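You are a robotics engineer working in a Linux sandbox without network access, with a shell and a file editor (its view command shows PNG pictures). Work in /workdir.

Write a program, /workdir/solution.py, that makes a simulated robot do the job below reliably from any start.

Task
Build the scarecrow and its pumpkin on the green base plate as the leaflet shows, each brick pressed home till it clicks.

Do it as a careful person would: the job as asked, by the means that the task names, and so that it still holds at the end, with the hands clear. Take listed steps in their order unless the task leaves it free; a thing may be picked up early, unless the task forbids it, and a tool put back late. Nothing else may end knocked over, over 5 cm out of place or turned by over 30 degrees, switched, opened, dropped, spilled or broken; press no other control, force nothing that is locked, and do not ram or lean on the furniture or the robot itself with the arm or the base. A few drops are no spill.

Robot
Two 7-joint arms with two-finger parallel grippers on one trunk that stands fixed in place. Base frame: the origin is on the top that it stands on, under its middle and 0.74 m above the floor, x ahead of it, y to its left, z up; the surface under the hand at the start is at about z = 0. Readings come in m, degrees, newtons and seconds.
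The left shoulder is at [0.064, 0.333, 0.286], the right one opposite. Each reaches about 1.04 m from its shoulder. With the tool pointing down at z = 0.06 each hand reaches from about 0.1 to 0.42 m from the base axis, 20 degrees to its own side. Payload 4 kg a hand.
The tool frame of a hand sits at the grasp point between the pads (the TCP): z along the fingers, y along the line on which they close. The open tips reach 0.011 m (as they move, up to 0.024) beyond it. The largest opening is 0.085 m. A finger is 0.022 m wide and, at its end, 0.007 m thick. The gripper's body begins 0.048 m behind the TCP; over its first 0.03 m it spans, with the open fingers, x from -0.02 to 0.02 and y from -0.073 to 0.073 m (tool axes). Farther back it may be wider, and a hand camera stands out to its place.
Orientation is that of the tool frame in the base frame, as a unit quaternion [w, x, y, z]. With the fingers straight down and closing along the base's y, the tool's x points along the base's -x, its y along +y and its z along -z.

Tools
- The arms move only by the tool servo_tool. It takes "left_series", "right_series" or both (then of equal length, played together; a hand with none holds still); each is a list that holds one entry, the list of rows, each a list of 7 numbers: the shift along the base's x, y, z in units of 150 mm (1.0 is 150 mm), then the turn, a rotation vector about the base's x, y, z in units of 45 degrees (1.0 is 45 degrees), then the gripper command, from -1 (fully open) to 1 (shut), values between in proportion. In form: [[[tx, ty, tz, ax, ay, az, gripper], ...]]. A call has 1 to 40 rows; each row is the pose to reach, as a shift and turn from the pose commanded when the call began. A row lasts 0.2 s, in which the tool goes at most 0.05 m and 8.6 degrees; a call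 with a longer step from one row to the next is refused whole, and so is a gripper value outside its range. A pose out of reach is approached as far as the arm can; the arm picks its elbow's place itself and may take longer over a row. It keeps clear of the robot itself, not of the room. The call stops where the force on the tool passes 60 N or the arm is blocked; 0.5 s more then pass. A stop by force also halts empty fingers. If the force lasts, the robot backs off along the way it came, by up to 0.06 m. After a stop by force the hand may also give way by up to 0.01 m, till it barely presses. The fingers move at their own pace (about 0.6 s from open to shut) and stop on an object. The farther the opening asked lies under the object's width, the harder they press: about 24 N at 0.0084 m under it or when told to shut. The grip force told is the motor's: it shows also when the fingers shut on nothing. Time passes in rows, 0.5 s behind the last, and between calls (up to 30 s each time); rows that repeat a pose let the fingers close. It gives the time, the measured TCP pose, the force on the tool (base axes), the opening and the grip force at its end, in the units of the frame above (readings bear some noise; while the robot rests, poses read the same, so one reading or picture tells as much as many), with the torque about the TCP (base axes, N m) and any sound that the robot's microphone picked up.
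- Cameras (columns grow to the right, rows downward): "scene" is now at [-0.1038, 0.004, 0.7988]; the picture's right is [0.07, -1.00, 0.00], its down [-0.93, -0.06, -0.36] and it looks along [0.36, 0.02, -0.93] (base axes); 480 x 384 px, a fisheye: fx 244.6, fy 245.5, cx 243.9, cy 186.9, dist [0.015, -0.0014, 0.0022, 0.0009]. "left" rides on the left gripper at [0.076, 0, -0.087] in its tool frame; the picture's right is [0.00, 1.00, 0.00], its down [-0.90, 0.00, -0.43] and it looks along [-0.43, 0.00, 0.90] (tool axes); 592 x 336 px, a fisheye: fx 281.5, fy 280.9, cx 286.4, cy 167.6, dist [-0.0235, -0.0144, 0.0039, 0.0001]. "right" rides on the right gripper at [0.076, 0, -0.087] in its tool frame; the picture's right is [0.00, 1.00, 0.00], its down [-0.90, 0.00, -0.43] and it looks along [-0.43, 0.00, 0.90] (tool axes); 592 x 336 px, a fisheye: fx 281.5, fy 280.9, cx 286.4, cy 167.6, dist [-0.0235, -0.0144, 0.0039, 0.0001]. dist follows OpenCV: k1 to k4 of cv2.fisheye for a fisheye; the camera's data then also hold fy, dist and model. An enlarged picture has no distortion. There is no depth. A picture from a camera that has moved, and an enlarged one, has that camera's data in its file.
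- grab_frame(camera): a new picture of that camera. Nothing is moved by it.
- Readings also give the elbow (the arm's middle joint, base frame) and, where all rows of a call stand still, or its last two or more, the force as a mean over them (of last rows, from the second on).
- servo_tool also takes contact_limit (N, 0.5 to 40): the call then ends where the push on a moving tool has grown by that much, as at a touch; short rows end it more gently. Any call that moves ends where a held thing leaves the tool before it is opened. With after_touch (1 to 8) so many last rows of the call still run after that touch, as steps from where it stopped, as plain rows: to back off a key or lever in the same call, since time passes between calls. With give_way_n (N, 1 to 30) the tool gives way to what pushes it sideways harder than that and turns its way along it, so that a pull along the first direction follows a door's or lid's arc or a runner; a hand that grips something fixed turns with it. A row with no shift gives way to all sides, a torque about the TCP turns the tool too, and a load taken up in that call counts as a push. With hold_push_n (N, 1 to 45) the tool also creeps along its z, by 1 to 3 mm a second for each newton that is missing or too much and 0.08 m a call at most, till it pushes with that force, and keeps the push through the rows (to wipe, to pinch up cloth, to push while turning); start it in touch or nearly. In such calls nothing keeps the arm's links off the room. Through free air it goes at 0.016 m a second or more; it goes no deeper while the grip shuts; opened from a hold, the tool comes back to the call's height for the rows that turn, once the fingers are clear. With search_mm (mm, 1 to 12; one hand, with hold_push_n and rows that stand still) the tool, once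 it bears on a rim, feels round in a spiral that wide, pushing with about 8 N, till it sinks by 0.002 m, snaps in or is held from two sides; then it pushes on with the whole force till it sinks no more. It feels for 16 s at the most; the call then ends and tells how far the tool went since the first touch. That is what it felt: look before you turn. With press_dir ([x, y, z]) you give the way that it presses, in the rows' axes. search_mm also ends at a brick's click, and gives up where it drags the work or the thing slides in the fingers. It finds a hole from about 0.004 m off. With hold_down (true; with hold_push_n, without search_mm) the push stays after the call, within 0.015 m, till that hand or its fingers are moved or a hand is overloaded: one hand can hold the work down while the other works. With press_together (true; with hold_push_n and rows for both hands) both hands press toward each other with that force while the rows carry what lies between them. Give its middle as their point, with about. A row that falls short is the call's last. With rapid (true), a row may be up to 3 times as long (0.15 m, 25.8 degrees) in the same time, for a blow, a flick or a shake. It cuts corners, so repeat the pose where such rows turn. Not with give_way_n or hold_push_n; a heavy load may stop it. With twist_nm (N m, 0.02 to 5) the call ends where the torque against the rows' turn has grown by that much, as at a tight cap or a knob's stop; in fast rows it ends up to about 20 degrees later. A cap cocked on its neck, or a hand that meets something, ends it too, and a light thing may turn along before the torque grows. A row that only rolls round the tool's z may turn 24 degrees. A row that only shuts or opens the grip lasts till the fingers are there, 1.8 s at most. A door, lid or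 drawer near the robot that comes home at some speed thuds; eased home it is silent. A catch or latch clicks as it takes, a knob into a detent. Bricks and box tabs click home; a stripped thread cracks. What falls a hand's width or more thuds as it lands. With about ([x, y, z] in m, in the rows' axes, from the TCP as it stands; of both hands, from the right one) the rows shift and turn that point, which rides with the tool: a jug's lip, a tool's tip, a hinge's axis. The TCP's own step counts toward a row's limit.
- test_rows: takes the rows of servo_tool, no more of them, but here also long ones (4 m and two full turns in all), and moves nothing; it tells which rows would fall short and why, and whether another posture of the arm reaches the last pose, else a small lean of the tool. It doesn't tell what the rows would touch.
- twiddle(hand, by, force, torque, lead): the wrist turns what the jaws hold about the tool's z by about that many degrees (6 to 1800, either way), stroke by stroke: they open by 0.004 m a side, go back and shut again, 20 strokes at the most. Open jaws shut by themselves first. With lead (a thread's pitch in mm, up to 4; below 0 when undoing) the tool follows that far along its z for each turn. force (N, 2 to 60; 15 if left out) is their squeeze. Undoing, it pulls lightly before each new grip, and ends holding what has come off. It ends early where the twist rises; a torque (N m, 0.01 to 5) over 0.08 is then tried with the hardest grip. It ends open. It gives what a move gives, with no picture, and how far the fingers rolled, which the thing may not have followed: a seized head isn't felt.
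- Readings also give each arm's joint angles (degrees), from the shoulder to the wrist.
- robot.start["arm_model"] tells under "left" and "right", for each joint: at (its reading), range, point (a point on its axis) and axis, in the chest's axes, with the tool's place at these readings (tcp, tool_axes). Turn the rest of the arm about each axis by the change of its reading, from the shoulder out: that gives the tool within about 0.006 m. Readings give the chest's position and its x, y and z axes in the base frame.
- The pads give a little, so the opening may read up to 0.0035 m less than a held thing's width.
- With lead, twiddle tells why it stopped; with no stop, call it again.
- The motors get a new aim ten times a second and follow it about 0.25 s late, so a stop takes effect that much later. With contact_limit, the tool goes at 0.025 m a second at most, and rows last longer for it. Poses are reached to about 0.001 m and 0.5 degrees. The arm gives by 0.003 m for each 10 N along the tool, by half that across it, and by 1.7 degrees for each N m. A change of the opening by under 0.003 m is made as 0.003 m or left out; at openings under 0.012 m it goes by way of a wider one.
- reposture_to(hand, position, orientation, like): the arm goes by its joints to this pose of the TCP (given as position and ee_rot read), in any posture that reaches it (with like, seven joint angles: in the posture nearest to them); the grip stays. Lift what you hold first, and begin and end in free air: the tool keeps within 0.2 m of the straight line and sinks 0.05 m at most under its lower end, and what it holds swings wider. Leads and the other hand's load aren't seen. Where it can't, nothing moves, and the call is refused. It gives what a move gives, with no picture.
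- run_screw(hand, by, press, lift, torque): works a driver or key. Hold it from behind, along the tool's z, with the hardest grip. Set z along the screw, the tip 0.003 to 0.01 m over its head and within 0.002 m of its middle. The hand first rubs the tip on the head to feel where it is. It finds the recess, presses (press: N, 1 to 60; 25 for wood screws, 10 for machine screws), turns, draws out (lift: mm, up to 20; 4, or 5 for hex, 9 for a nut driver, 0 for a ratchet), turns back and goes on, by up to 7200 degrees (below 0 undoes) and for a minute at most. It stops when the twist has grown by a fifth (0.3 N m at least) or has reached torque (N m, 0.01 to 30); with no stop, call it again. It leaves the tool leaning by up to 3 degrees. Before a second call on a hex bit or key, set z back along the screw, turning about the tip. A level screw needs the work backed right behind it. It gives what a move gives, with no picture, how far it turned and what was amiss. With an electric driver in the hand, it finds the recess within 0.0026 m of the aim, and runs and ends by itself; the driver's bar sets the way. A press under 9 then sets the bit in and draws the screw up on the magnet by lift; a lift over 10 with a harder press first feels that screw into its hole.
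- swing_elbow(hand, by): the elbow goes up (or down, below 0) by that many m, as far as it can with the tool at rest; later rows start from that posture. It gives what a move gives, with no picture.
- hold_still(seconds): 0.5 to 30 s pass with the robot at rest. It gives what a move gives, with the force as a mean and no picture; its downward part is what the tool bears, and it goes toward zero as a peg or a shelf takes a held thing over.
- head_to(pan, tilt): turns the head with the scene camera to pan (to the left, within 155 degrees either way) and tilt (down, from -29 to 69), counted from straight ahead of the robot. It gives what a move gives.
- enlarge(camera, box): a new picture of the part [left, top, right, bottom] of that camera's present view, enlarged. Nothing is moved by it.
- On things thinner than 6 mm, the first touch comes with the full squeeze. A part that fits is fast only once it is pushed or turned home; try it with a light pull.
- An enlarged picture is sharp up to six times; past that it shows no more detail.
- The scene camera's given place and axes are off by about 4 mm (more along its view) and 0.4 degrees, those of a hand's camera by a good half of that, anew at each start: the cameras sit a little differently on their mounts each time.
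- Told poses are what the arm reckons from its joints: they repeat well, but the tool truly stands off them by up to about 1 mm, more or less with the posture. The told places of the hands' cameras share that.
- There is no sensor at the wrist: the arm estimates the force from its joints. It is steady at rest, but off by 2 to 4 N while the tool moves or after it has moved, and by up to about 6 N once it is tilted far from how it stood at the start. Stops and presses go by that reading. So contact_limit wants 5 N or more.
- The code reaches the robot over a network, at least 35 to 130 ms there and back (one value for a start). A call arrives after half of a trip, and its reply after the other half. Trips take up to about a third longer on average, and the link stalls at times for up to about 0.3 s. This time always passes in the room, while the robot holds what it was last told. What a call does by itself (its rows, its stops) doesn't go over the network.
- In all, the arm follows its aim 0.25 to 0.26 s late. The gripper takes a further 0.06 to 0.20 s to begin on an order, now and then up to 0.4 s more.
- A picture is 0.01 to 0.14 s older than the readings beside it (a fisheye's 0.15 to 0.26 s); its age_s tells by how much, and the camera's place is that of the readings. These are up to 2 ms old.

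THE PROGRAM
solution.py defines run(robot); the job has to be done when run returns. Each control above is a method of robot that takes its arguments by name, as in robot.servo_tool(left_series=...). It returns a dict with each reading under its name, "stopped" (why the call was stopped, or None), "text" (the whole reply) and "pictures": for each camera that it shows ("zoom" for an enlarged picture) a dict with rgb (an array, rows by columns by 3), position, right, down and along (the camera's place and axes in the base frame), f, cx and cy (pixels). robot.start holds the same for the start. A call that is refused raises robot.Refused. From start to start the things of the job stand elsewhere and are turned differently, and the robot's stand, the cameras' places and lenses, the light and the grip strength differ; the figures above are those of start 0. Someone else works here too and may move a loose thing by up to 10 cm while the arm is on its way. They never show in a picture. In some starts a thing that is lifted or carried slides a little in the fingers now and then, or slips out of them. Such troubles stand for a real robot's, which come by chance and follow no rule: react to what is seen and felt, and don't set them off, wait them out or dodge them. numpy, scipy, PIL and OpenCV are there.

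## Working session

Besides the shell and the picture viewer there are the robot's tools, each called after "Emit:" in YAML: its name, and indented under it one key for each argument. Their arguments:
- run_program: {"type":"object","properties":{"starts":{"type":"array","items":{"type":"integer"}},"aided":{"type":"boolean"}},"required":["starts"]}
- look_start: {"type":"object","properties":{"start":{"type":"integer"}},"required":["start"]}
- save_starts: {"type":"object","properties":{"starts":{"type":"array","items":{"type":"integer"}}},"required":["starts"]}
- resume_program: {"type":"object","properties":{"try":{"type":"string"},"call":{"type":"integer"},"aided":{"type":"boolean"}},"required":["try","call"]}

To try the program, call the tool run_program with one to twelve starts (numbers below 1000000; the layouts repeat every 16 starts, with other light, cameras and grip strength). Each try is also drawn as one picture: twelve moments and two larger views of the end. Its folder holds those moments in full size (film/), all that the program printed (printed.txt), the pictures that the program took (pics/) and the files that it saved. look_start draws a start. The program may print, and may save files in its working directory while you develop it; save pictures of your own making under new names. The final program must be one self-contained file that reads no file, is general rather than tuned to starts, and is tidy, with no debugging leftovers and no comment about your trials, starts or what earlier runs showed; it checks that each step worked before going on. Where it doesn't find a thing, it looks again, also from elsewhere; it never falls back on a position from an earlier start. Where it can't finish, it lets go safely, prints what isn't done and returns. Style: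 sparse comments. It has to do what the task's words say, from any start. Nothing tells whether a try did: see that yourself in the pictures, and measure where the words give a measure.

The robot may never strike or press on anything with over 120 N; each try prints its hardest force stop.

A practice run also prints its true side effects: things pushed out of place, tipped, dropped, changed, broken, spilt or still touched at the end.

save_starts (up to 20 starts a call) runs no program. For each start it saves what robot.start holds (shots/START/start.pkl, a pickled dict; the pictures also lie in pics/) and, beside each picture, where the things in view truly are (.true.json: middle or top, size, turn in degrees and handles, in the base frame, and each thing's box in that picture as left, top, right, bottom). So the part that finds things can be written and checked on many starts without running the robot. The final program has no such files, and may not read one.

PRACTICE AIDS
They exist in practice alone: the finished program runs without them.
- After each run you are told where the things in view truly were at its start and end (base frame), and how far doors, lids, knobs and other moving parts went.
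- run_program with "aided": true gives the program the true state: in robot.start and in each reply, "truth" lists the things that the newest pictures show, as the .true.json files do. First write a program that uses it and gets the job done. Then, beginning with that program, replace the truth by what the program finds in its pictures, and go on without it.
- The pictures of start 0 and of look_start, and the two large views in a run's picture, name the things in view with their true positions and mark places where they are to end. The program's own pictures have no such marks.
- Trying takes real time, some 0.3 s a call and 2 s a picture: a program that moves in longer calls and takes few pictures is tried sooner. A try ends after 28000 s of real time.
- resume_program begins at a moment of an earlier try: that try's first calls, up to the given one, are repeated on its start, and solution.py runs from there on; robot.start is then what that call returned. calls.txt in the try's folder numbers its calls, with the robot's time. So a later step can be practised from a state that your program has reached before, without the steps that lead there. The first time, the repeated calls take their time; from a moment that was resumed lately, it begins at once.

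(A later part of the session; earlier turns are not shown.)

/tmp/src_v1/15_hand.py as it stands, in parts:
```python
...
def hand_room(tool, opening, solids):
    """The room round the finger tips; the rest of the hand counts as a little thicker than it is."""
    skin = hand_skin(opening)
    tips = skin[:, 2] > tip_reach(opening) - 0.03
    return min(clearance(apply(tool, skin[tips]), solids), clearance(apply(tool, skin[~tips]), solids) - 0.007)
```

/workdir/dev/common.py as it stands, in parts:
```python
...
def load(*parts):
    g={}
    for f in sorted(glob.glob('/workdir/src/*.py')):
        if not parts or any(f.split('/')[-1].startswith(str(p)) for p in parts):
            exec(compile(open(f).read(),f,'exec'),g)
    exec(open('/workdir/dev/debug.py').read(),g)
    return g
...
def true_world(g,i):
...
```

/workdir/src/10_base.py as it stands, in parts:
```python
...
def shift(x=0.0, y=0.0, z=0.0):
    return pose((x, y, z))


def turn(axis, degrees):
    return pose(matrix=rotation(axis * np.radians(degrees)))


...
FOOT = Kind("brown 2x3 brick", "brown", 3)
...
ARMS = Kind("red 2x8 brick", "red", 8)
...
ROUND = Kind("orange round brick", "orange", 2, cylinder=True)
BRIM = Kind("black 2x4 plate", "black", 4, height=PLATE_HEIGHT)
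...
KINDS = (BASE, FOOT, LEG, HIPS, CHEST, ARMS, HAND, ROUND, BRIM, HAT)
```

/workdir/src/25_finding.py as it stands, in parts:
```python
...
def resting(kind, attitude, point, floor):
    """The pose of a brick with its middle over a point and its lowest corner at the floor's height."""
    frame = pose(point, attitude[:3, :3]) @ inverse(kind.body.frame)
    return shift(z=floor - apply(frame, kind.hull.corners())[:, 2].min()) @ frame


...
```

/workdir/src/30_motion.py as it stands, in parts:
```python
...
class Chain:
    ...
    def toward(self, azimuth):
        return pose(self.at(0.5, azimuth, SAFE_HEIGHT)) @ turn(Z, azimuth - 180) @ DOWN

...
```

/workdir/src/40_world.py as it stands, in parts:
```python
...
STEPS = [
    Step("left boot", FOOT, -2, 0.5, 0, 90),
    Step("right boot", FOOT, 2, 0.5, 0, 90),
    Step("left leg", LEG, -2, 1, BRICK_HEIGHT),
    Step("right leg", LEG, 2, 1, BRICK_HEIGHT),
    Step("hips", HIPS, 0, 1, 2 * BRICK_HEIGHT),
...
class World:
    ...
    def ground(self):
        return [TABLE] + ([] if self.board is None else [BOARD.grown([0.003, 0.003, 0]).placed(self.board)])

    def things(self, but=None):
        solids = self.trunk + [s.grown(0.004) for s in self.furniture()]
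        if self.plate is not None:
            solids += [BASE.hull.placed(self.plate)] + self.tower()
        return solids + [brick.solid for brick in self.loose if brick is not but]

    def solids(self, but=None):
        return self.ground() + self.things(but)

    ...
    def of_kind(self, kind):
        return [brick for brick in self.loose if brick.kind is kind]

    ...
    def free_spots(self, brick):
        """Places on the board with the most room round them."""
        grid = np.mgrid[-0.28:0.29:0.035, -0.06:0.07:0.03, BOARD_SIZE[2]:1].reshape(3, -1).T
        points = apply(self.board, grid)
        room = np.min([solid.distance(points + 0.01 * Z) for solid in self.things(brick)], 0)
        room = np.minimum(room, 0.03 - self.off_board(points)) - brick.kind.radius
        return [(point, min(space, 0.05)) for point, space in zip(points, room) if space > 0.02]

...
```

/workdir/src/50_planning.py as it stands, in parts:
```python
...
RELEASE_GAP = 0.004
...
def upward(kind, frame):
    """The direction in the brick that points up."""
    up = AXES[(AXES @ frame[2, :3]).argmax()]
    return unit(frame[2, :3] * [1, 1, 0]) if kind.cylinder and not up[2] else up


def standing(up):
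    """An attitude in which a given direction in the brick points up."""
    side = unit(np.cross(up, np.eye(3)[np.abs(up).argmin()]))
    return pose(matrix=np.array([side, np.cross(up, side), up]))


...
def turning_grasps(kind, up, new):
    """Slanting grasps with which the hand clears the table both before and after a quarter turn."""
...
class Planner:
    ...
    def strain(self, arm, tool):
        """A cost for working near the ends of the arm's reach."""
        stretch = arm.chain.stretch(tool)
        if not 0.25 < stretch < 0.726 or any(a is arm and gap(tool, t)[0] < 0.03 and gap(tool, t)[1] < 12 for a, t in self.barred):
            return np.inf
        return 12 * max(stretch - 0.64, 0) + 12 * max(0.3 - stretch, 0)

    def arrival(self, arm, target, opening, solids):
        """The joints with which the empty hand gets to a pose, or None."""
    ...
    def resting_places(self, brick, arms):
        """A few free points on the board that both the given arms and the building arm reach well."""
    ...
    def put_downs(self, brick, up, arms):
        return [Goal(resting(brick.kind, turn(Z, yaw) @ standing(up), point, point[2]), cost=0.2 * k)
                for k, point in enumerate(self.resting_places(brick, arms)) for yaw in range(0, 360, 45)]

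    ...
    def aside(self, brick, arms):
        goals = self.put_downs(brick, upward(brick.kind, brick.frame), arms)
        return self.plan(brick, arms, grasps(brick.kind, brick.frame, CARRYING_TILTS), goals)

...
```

```bash
cd /workdir && cat dev/common.py dev/debug.py dev/show.sh dev/ed.py; cat /tmp/t7.py; cat dev/probe_flip.py; ls runs | tail -30
```

```text
import sys,glob,pickle,time,json
def load(*parts):
    g={}
    for f in sorted(glob.glob('/workdir/src/*.py')):
        if not parts or any(f.split('/')[-1].startswith(str(p)) for p in parts):
            exec(compile(open(f).read(),f,'exec'),g)
    exec(open('/workdir/dev/debug.py').read(),g)
    return g
NAMES={'green base plate':'BASE','brown two-by-three brick':'FOOT','blue two-by-two brick':'LEG','blue two-by-six brick':'HIPS','red two-by-four brick':'CHEST','red two-by-eight brick':'ARMS','yellow two-by-two brick':'HAND','orange round brick':'ROUND','black two-by-four building plate':'BRIM','black two-by-two brick':'HAT'}
import re,os
def truth(run,when='start'):
    "parse 'truly' line kept in runs/<run>/truth.txt, else shots"
    start=int(run.split('start')[1]); out={}
    for c in ('scene','left','right'):
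        t=json.load(open(f'/workdir/shots/{start%16}/pics/000_{c}.true.json')); t=t if isinstance(t,list) else t['things']
        for x in t:
            if 'size' in x: out[(x['name'],tuple(x['centre']))]=x
    return list(out.values())
def pic(g,run,n):
    f=glob.glob(f'/workdir/runs/{run}/pics/{n:03d}_*.png')[0]; c=json.load(open(f[:-3]+'json'))
    return g['View'](g['cv2'].imread(f)[...,::-1].copy(),g['camera_frame'](c),c['f'],c['cx'],c['cy'])
def draw(g,im,v,shape,frame,col=(255,255,0),k=1):
    ed=shape.seen_from(g['apply'](g['inverse'](frame),v.eye))
    for p in (v.project(g['apply'](frame,ed[:,:3]))+.5)*k-.5: g['cv2'].circle(im,(int(round(p[0])),int(round(p[1]))),0,col,-1)
def true_world(g,i):
    "World from saved truth; tilted bricks get leaned over the nearest board edge"
    import numpy as np
    class R: pass
    r=R(); r.start=pickle.load(open(f'/workdir/shots/{i}/start.pkl','rb'))
    arms=[g['Arm'](r,h) for h in('left','right')]
    w=g['World']([a.chain.shoulder for a in arms]); T=truth(f'start{i}')
    shift,turn,Z=g['shift'],g['turn'],g['Z']
    fr=lambda x,z=0: shift(*x['centre'][:2],z)@turn(Z,x['yaw'])
    w.board=shift(.325,-.23)@turn(Z,-90); w.leaflet=shift(.57,-.23)@turn(Z,-90)
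    for x in T:
        if 'board' in x['name']: w.board=fr(x)
        if 'leaflet' in x['name']: w.leaflet=fr(x)@shift(y=-.02)
        if 'green' in x['name']: w.plate=fr(x,.0154)
    w.bin=w.board@shift(.505,-.02)
    for x in T:
        if x['name'] in NAMES and 'green' not in x['name']:
            k=g[NAMES[x['name']]]; p=g['apply'](g['inverse'](w.board),x['centre'])
            j=(np.abs(p[:2])-[.33,.105]).argmax(); out=w.board[:3,j]*np.sign(p[j])
            A=turn(np.cross(Z,out),x['tilt'])@turn(Z,x['yaw'])
            w.loose.append(g['Brick'](k,g['pose'](x['centre'],A[:3,:3])@g['inverse'](k.hull.frame)))
            b=w.loose[-1]; b.frame=shift(z=x['foot_top_z'][0]-g['apply'](b.frame,k.body.corners())[:,2].min())@b.frame
    return w,arms
class Replay:
    "stands in for the robot: hands out the recorded replies of a run in order"
    class Refused(Exception): pass
    def __init__(s,run):
        import cv2
        s.dir=glob.glob(f'/workdir/runs/{run}*')[0]; s.log=[]
        with open(s.dir+'/calls.pkl','rb') as f:
            while True:
                try: s.log.append(pickle.load(f))
                except EOFError: break
        s.files=[f for f in sorted(glob.glob(s.dir+'/pics/*.png'),key=lambda f:int(os.path.basename(f).split('_')[0])) if not os.path.basename(f).startswith('000')]
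        s.start=s.log[0][2]; s.n=0; k=0
        for c,p in s.start['pictures'].items():
            f=f'{s.dir}/pics/000_{c}.png'
            if os.path.exists(f): p['rgb']=cv2.imread(f)[...,::-1].copy()
        for name,kw,r in s.log[1:]:
            if isinstance(r,dict):
                for p in r['pictures'].values(): p['file']=s.files[k]; k+=1
    def reply(s,n):
        import cv2
        r=s.log[n][2]
        if not isinstance(r,dict): raise s.Refused(r)
        for p in r['pictures'].values(): p['rgb']=cv2.imread(p['file'])[...,::-1].copy()
        return r
    def __getattr__(s,k):
        def f(**kw):
            s.n+=1
            assert s.log[s.n][0]==k,(s.n,s.log[s.n][0],k)
            return s.reply(s.n)
        return f


import time as _time
_S={'n':0,'t':0,'t0':_time.time()}
import pickle as _pickle
def _bare(r):
    r=dict(r); r['pictures']={k:{a:b for a,b in p.items() if a!='rgb'} for k,p in (r.get('pictures') or {}).items()}; return r
def _log(x,mode='ab'):
    with open('calls.pkl',mode) as f: _pickle.dump(x,f)
class spy:
    def __init__(s,r): s._r=r; _log(('start',None,_bare(r.start)),'wb')
    def __getattr__(s,k):
        v=getattr(s._r,k)
        if k in('start','Refused'): return v
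        def f(**kw):
            _S['n']+=1
            try: r=v(**kw)
            except Exception as e:
                _log((k,None,str(e))); raise
            _S['t']=r.get('time',_S['t']); _log((k,kw if k!='test_rows' else None,_bare(r))); return r
        return f
def _f(x):
    if isinstance(x,(float,np.floating)): return '%.2f'%x
    if isinstance(x,np.ndarray): return '['+' '.join(('%.2f' if abs(v)<10 else '%.0f')%v for v in x.ravel())+']'
    return str(x)
def note(*a): print('#%d %.0fs'%(_S['n'],_S['t']),*map(_f,a))
def note_reply(arm,options):
    extra=[l[:150] for l in arm.reply['text'].split('\n') if l.strip() and 'joints allow' not in l and not l.startswith(('time','left_','right_','chest','head'))]
    if [e for e in extra if e!='heard: click']: note('    >','F',np.array(arm.reading('wrist_force')),'z',arm.tool[2,3]*1e3,'w',arm.width*1e3,extra)
def note_plan(p): note('plan',p.arm.name,p.brick.kind.name,p.brick.middle*1e3,'->',p.goal.step.name if p.goal.step else p.goal.frame[:3,3]*1e3,'cost',p.cost,'tilt',180-lean(p.tool),'w',round(p.grasp.opening*1e3))
def note_stock(w):
    note('plate',w.plate[:3,3]*1e3,heading(w.plate))
    note(len(w.loose),'; '.join('%s %d,%d %.0f %.2f'%(b.kind.name.replace(' brick',''),*b.middle[:2]*1e3,lean(b.frame),b.merit) for b in w.loose))
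def _d(a,b):
    m=inverse(b)@a; return np.r_[m[:3,3]*1e3,np.degrees(rotation_vector(m))]
def note_held(load,view,fit,n):
    _S['held']='slid %s n%d sup %s'%(_f(np.round(np.array(gap(inverse(view.tool)@fit.frame,load.held))*[1e3,1],1)),n,_f(np.array([fit.outline,fit.detail])))
    if not load.goal.step: note('  held',_S['held'])
def note_sight(w,load,seat,view,st):
    b=shift(z=-load.kind.height)
    d=difference(view.tool@load.held@b,st.frame@seat@b); R=view.tool[:3,:3]; x=unit(R[:,0]*[1,1,0]); M=np.array([x,np.cross(Z,x),Z])
    note('  sight miss',np.round(np.r_[M@d[:3]*1e3,np.degrees(M@d[3:])],1),_S['held'],'plate',np.round(np.array(gap(st.frame,w.plate))*[1e3,1],1),np.array([st.outline,st.detail]))
def note_curve(c,clicks):
    if len(c)<2: return
    p0=c[0][0]; note('  press',' '.join('%.1f:%.0f'%((p0-p)[2]*1e3,f[2]) for p,f in c),'| side',c[-1][1][:2],'moved',(c[-1][0]-p0)[:2]*1e3,'CLICK'*clicks)
#!/bin/bash
# show.sh run [egrep pattern]
grep -v -E '^#[0-9]+ [0-9]+s (board|leaflet|bin|facing|plate) ' /workdir/runs/$1*/printed.txt | grep -E "${2:-.}" | sed -E 's/^#([0-9]+) [0-9]+s +/\1 /; s/brick //; s/sight miss//; s/\b0\.([0-9])/.\1/g' | cut -c1-${3:-170}
def sub(path, old, new, count=1):
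    path='/workdir/src/'+path if '/' not in path else path
    s=open(path).read(); assert old in s,(path,old); open(path,'w').write(s.replace(old,new,count))
def between(path, a, b, new):
    path='/workdir/src/'+path if '/' not in path else path
    s=open(path).read(); i=s.index(a); j=s.index(b,i) if b else len(s); open(path,'w').write(s[:i]+new+s[j:])
import sys; sys.path.insert(0,'/workdir/dev')
from common import *
g=load(); globals().update(g)
for i in map(int,sys.argv[1:]):
    w,arms=true_world(g,i); P=Planner(w); t=time.time(); out=[]
    for a in arms: a.parked=True; a.aim=shift(z=1)
    P.choose_facing(arms)
    for b in w.loose:
        if P.boxed_in(b,arms):
            p=P.aside(b,arms); out.append('EARLY '+b.kind.colour+(' %.1f'%p.cost if p else ' none'))
            if p: b.frame=p.goal.frame
    for st in STEPS:
        for k in range(3):
            t0=time.time()
            ps=[p for p in (P.toward(st,b,arms) for b in w.loose if b.kind is st.kind) if p]
            if not ps: out.append(st.name+':NONE'); w.built.append(st); break
            p=min(ps,key=lambda p:p.cost+(0 if p.goal.step else 3))
            for a in arms: a.parked=a is not p.arm
            tilt=180-lean(p.grasp.tool)
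            out.append('%s%s%.1f%s'%(p.arm.name[0].upper(),'' if p.goal.step else '*',p.cost,'/%d'%round(tilt) if tilt>1 else '')+('(%.0fs)'%(time.time()-t0) if time.time()-t0>4 else ''))
            if p.goal.step: w.loose.remove(p.brick); w.built.append(st); break
            p.brick.frame=p.goal.frame
    print(i,'%.0fs'%(time.time()-t),*out,flush=True)
def run(robot):
    import pickle
    j=Job(spy(robot)); j.survey(); w,P=j.world,j.planner; arm=j.arms[1]; j.calibrate(arm); out=[]
    def to(kind,new):
        def rp(b,arms):
            up=upward(kind,b.frame); n=new
            if kind.cylinder and n is None: n=turn(Z,20)[:3,0]
            best=None
            for m in ([n] if n[2] else [n,-n]):
                best=P.plan(b,arms,turning_grasps(kind,up,m),P.put_downs(b,m,arms),best.cost if best else np.inf) or best
            return best
        return rp
    for kind,seq in ((FOOT,(Y,-Z)),(ARMS,(X,Y)),(BRIM,(Y,-Z)),(ROUND,(None,-Z)),(HIPS,(X,-Z)),(LEG,(Y,)),(ROUND,(None,))):
        b=min((b for b in w.of_kind(kind) if lean(b.frame)<45),key=lambda b:abs(arm.chain.polar(b.middle)[0]-.4))
        for new in seq:
            try:
                rp=to(kind,new); p=rp(b,[arm])
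                if p is None: note('no plan',kind.name); break
                j.carry_out(p,rp); b=w.loose[-1]
                j.bring_to_view(arm,b.middle,0.2); v=arm.look(b.solid.grown(.02).corners()); r=refine(v,kind,b.frame,.004)
                note('put',kind.name,b.middle*1e3,'err',np.array(gap(r.frame,b.frame))*[1e3,1],r.merit); out.append((_S['n'],kind.name,b.frame,r.frame,v.frame,v.white))
            except Trouble as t:
                note('!!',t); j.recover(); break
    j.survey()
    pickle.dump(out,open('out.pkl','wb'))
007_start8
008_start12
009_start3
010_start4
011_start16
011_start17
011_start18
011_start19
011_start20
011_start21
011_start22
011_start23
012_start24
012_start25
012_start26
012_start27
012_start28
012_start29
012_start30
012_start31
013_start0
014_start0
015_start0
016_start1
016_start3
017_start1
018_start1
019_start1
020_start3
021_start1
```

```bash
cd /workdir && cat > dev/t_flip.py <<'EOF'
import sys; sys.path.insert(0,'/workdir/dev')
from common import *
g=load(); globals().update(g)
i=int(sys.argv[1]); rng=np.random.default_rng(i)
for kind in KINDS[1:]:
    if len(sys.argv)>2 and kind.name not in sys.argv[2:]: continue
    for att,_ in kind.fallen:
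        w,arms=true_world(g,i); P=Planner(w); t=time.time(); out=[]
        for a in arms: a.parked=True; a.aim=shift(z=1)
        k=max(k for k,s in enumerate(STEPS) if s.kind is kind)
        w.built=STEPS[:k]
        for s in w.built: w.loose.remove(w.of_kind(s.kind)[0])
        b=w.of_kind(kind)[0]
        sp=w.free_spots(b); p=sp[rng.integers(len(sp))][0]
        b.frame=resting(kind,turn(Z,rng.uniform(0,360))@att,p,p[2])
        out.append(str(upward(kind,b.frame).round(1)))
        for n in range(6):
            pl=P.toward(STEPS[k],b,arms)
            if pl is None: out.append('NONE'); break
            out.append('%s %.1f %s'%(pl.arm.name[0],pl.cost,'SEAT' if pl.goal.step else upward(kind,pl.goal.frame).round(1)))
            if pl.goal.step: break
            b.frame=pl.goal.frame
        print(kind.name,p[:2].round(2),'%.0fs'%(time.time()-t),*out,flush=True)
EOF
export OMP_NUM_THREADS=1 OPENBLAS_NUM_THREADS=1; timeout 550 python3 dev/t_flip.py 1
```

```text
brown 2x3 brick [ 0.26 -0.51] 1s [-0. -0. -1.] r 3.5 [-0. -1. -0.] r 0.4 [-0. -1. -0.] r 0.4 [-0. -1. -0.] r 0.4 [-0. -1. -0.] r 0.4 [-0. -1. -0.] r 0.4 [-0. -1. -0.]
brown 2x3 brick [ 0.3  -0.51] 1s [0. 1. 0.] r 0.4 [0. 1. 0.] r 0.4 [0. 1. 0.] r 0.4 [0. 1. 0.] r 0.4 [0. 1. 0.] r 0.4 [0. 1. 0.] r 0.4 [0. 1. 0.]
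brown 2x3 brick [ 0.36 -0.51] 1s [1. 0. 0.] r 0.9 [0. 0. 1.] r 0.5 SEAT
blue 2x2 brick [ 0.38 -0.51] 3s [-0. -0. -1.] r 0.7 [0. 1. 0.] r 0.4 [0. 1. 0.] r 0.4 [0. 1. 0.] r 0.4 [0. 1. 0.] r 0.4 [0. 1. 0.] r 0.4 [0. 1. 0.]
blue 2x2 brick [ 0.38 -0.02] 0s [0. 1. 0.] r 0.9 [0. 0. 1.] r 0.4 SEAT
blue 2x6 brick [ 0.36 -0.51] 1s [-0. -0. -1.] r 0.8 [-1. -0. -0.] r 0.7 [0. 0. 1.] r 0.6 SEAT
blue 2x6 brick [ 0.26 -0.48] 2s [0. 1. 0.] l 2.0 [-1. -0. -0.] r 0.8 [0. 0. 1.] r 0.6 SEAT
blue 2x6 brick [ 0.26 -0.48] 2s [1. 0. 0.] l 1.0 [0. 0. 1.] r 0.4 SEAT
red 2x4 brick [ 0.32 -0.51] 1s [-0. -0. -1.] r 0.9 [-0. -1. -0.] r 0.4 [-0. -1. -0.] r 0.4 [-0. -1. -0.] r 0.4 [-0. -1. -0.] r 0.4 [-0. -1. -0.] r 0.4 [-0. -1. -0.]
red 2x4 brick [ 0.26 -0.37] 1s [0. 1. 0.] r 0.9 [0. 0. 1.] r 0.5 SEAT
red 2x4 brick [0.38 0.02] 0s [1. 0. 0.] r 0.8 [0. 0. 1.] r 0.6 SEAT
red 2x8 brick [ 0.36 -0.02] 1s [-0. -0. -1.] r 0.7 [-1. -0. -0.] r 0.7 [0. 0. 1.] l 0.5 SEAT
red 2x8 brick [ 0.36 -0.05] 2s [0. 1. 0.] r 0.7 [1. 0. 0.] r 0.7 [0. 0. 1.] l 0.5 SEAT
red 2x8 brick [0.36 0.02] 1s [1. 0. 0.] l 0.7 [0. 0. 1.] l 0.6 SEAT
yellow 2x2 brick [0.36 0.05] 5s [-0. -0. -1.] r 0.7 [1. 0. 0.] l 0.7 [0. 0. 1.] r 0.5 SEAT
yellow 2x2 brick [ 0.26 -0.05] 1s [0. 1. 0.] l 0.4 [0. 1. 0.] l 0.4 [0. 1. 0.] l 0.4 [0. 1. 0.] l 0.4 [0. 1. 0.] l 0.4 [0. 1. 0.] l 0.4 [0. 1. 0.]
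orange round brick [ 0.3  -0.44] 9s [-0. -0. -1.] r 0.7 [ 0.5 -0.9  0. ] l 0.4 [ 0.5 -0.9  0. ] l 0.4 [ 0.5 -0.9  0. ] l 0.4 [ 0.5 -0.9  0. ] l 0.4 [ 0.5 -0.9  0. ] l 0.4 [ 0.5 -0.9  0. ]
orange round brick [ 0.32 -0.51] 38s [0. 1. 0.] l 0.7 [0. 0. 1.] l 0.4 [0. 0. 1.] l 0.4 [0. 0. 1.] l 0.4 [0. 0. 1.] l 0.4 [0. 0. 1.] l 0.4 [0. 0. 1.]
orange round brick [ 0.26 -0.51] 1s [0.7 0.7 0. ] r 0.7 [0.7 0.7 0. ] l 0.4 [0.7 0.7 0. ] l 0.4 [0.7 0.7 0. ] l 0.4 [0.7 0.7 0. ] l 0.4 [0.7 0.7 0. ] l 0.4 [0.7 0.7 0. ]
black 2x4 plate [ 0.38 -0.02] 4s [-0. -0. -1.] l 0.7 [-0. -1. -0.] l 0.7 [0. 0. 1.] l 0.4 SEAT
black 2x4 plate [ 0.3  -0.09] 1s [0. 1. 0.] l 1.4 [0. 1. 0.] r 2.4 [0. 0. 1.] l 0.6 SEAT
black 2x4 plate [ 0.26 -0.37] 1s [1. 0. 0.] r 1.1 [1. 0. 0.] r 0.7 [0. 0. 1.] l 0.6 SEAT
black 2x2 brick [ 0.26 -0.12] 2s [-0. -0. -1.] l 0.7 [-1. -0. -0.] r 0.7 [0. 0. 1.] l 0.5 SEAT
black 2x2 brick [ 0.32 -0.44] 1s [0. 1. 0.] r 0.7 [0. 0. 1.] l 0.5 SEAT
```

```bash
cd /workdir && cat > /tmp/f2.py <<'EOF'
import sys; sys.path.insert(0,'/workdir/dev')
from common import *
g=load(); globals().update(g)
w,arms=true_world(g,1); P=Planner(w)
for a in arms: a.parked=True; a.aim=shift(z=1)
w.loose=[]
print(w.board[:3,3],w.plate[:3,3],w.leaflet[:3,3])
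for kind,up,new in ((FOOT,Y,Z),(FOOT,-Z,Y),(ROUND,Y,Z),(BRIM,Y,Z),(BRIM,-Z,Y),(ARMS,Y,X)):
  print(kind.name,up,new)
  for p in ((.3,-.45,.009),(.3,-.05,.009)):
    line=''
    for yaw in range(0,360,30):
        f=resting(kind,turn(Z,yaw)@standing(up),p,p[2]); d=np.degrees(np.arctan2(*(f[:3,:3]@new)[1::-1]))
        s=''
        for gr in list(turning_grasps(kind,up,new))[::2]:
            t=f@gr.tool; r='.'
            for a in arms:
                if not np.isfinite(P.strain(a,t)): r=max(r,'0') ; continue
                if hand_room(t,gr.opening,w.ground())<.0003 or hand_room(t,gr.width+.006,w.ground())<.0003: r=max(r,'G'); continue
                if hand_room(t,gr.opening,w.things())<.0005: r=max(r,'T'); continue
                if P.arrival(a,t@shift(z=-.075),gr.opening,w.solids()) is None: r=max(r,'a'); continue
                r='y'
            s+=r
        line+=' %d:%s'%(round(d),s)
    print(p[:2],line)
EOF
export OMP_NUM_THREADS=1 OPENBLAS_NUM_THREADS=1; python3 /tmp/f2.py
```

```text
[ 0.325 -0.23   0.   ] [ 0.324  -0.221   0.0154] [ 0.60200305 -0.31334905  0.        ]
brown 2x3 brick [0. 1. 0.] [0. 0. 1.]
(0.3, -0.45)  180:000000 -150:00a00G -120:yyyTyG -90:yyTTTG -60:yyyTyG -30:yyyyyG 0:yyTyyG 30:yyyyyG 60:yyyyyG 90:yyyyyG 120:yyayyG 150:TTTTTG
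(0.3, -0.05)  180:ayTayG -150:yyayyG -120:ayTayG -90:ayaTyG -60:yyyTyG -30:yyyyyG 0:yyyyyG 30:yyyyyG 60:yyyyyG 90:yyyyyG 120:yyayyG 150:yyyyyG
brown 2x3 brick [-0. -0. -1.] [0. 1. 0.]
(0.3, -0.45)  180:000000 -150:00a00G -120:yyyTyG -90:yyTTyG -60:yyyTyG -30:yyyyyG 0:yyTyyG 30:yyyyyG 60:yyyyyG 90:yyyyyG 120:yyayyG 150:TTTTTG
(0.3, -0.05)  180:yyTyyG -150:yyayyG -120:ayTTyG -90:ayaTyG -60:yyyTyG -30:yyyyyG 0:yyyyyG 30:yyyyyG 60:yyyyyG 90:yyyyyG 120:yyayyG 150:yyyyyG
orange round brick [0. 1. 0.] [0. 0. 1.]
(0.3, -0.45)  180:000000 -150:00a00G -120:yyyTyG -90:yyTTTG -60:yyyTyG -30:yyyyyG 0:yyTyyG 30:yyyyyG 60:yyyyyG 90:yyyyyG 120:yyayyG 150:TTTTTG
(0.3, -0.05)  180:ayTayG -150:yyayyG -120:ayTayG -90:ayaTyG -60:yyyTyG -30:yyyyyG 0:yyyyyG 30:yyyyyG 60:yyyyyG 90:yyyyyG 120:yyayyG 150:yyyyyG
black 2x4 plate [0. 1. 0.] [0. 0. 1.]
(0.3, -0.45)  180:000000 -150:00a00G -120:yyyTTG -90:yyTTTG -60:yyyTTG -30:yyyyyG 0:yyTyyG 30:yyyyyG 60:yyyyyG 90:yyyyyG 120:yyayyG 150:TTTTTG
(0.3, -0.05)  180:ayTayG -150:yyayyG -120:ayTayG -90:ayTTyG -60:yyTTyG -30:yyyyyG 0:yyayyG 30:yyyyyG 60:yyyyyG 90:yyyyyG 120:yyayyG 150:yyyyyG
black 2x4 plate [-0. -0. -1.] [0. 1. 0.]
(0.3, -0.45)  180:000000 -150:00a00G -120:yyyGyG -90:yyyTyG -60:yyyGyG -30:yyyGyG 0:yyaGyG 30:yyyGyG 60:yyyGyG 90:yyyGyG 120:yyaGyG 150:TTTTTG
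(0.3, -0.05)  180:yyTyyG -150:yyayyG -120:ayTGyG -90:yyaGyG -60:yyyGyG -30:yyyGyG 0:yyyGyG 30:yyyGyG 60:yyyGyG 90:yyyGyG 120:yyaGyG 150:yyyyyG
red 2x8 brick [0. 1. 0.] [1. 0. 0.]
(0.3, -0.45)  -90:TyTTTG -60:TyTTTG -30:yyayyG 0:yyTyyG 30:yyTyyG 60:yyyTyG 90:yyyTyG 120:yyayyG 150:TTTTTG 180:000000 -150:a0ay0G -120:TyTTTG
(0.3, -0.05)  -90:ayaTyG -60:yyyTyG -30:yyTyyG 0:yyTyyG 30:yyyyyG 60:yyyyyG 90:yyayyG 120:ayaayG 150:yyaTyG 180:TyTTyG -150:ayTayG -120:TaTTaG
```

```bash
cd /workdir && cat > /tmp/f3.py <<'EOF'
import sys; sys.path.insert(0,'/workdir/dev')
from common import *
g=load(); globals().update(g)
w,arms=true_world(g,1); P=Planner(w)
for a in arms: a.parked=True; a.aim=shift(z=1)
kind=FOOT; w.built=STEPS[:1]; w.loose.remove(w.of_kind(kind)[0]); b=w.of_kind(kind)[0]
b.frame=resting(kind,turn(X,90),(.3,-.51,.009),.009)
pl=P.aside(b,arms); b.frame=pl.goal.frame
up=upward(kind,b.frame); new=Z
print(b.middle,b.frame[:3,2].round(2),[p.round(2) for p in P.resting_places(b,arms)])
goals=P.put_downs(b,new,arms)
things,ground=w.things(b),w.ground()
for gr in list(turning_grasps(kind,up,new)):
  for arm in arms:
    tool=b.frame@gr.tool
    room=min(hand_room(tool @ shift(z=-back), gr.opening, things) for back in (0, 0.012, 0.03))
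    ends=[goal for goal in goals if np.isfinite(P.strain(arm, goal.frame @ gr.tool)) and hand_room(goal.frame @ gr.tool, gr.width + 2 * RELEASE_GAP, ground + things) > 0.0005]
    print(arm.name,round(P.strain(arm,tool),2),round(room,4),round(hand_room(tool,gr.opening,ground),4),len(ends),round(max(hand_room(goal.frame @ gr.tool, gr.width + 2 * RELEASE_GAP, ground) for goal in goals),4))
EOF
export OMP_NUM_THREADS=1 OPENBLAS_NUM_THREADS=1; python3 /tmp/f3.py
```

```text
[ 0.355   -0.51     0.02472] [-0. -1.  0.] [array([ 0.36, -0.51,  0.01]), array([ 0.26, -0.51,  0.01])]
left inf -0.0224 0.006 0 0.0031
right 0 -0.0224 0.006 3 0.0031
left inf -0.0224 0.0046 0 0.0031
right 0 -0.0224 0.0046 3 0.0031
left inf -0.0094 0.0079 0 -0.0111
right 0 -0.0094 0.0079 0 -0.0111
left inf -0.0094 0.0062 0 -0.0111
right 0 -0.0094 0.0062 0 -0.0111
left inf -0.0369 0.0044 2 0.0032
right 0 -0.0369 0.0044 5 0.0032
left inf -0.0369 0.0032 2 0.0032
right 0 -0.0369 0.0032 5 0.0032
left inf -0.0468 0.006 2 0.0031
right 0 -0.0468 0.006 5 0.0031
left inf -0.0468 0.0046 2 0.0031
right 0 -0.0468 0.0046 5 0.0031
left inf -0.0372 0.0079 2 0.0029
right 0 -0.0372 0.0079 4 0.0029
left inf -0.0372 0.0062 2 0.0029
right 0 -0.0372 0.0062 4 0.0029
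left inf -0.0483 -0.0106 2 0.0032
right 0 -0.0483 -0.0106 9 0.0032
left inf -0.0483 -0.0106 2 0.0032
right 0 -0.0483 -0.0106 9 0.0032
```

```bash
cd /workdir && python3 -c "
import cv2,numpy as np
ims=[cv2.imread(f'shots/{i}/pics/000_scene.png') for i in (1,2,8,13,5,10)]
cv2.imwrite('/tmp/m.png',np.vstack([np.hstack(ims[:3]),np.hstack(ims[3:])]))"
```

```text
(no output)
```

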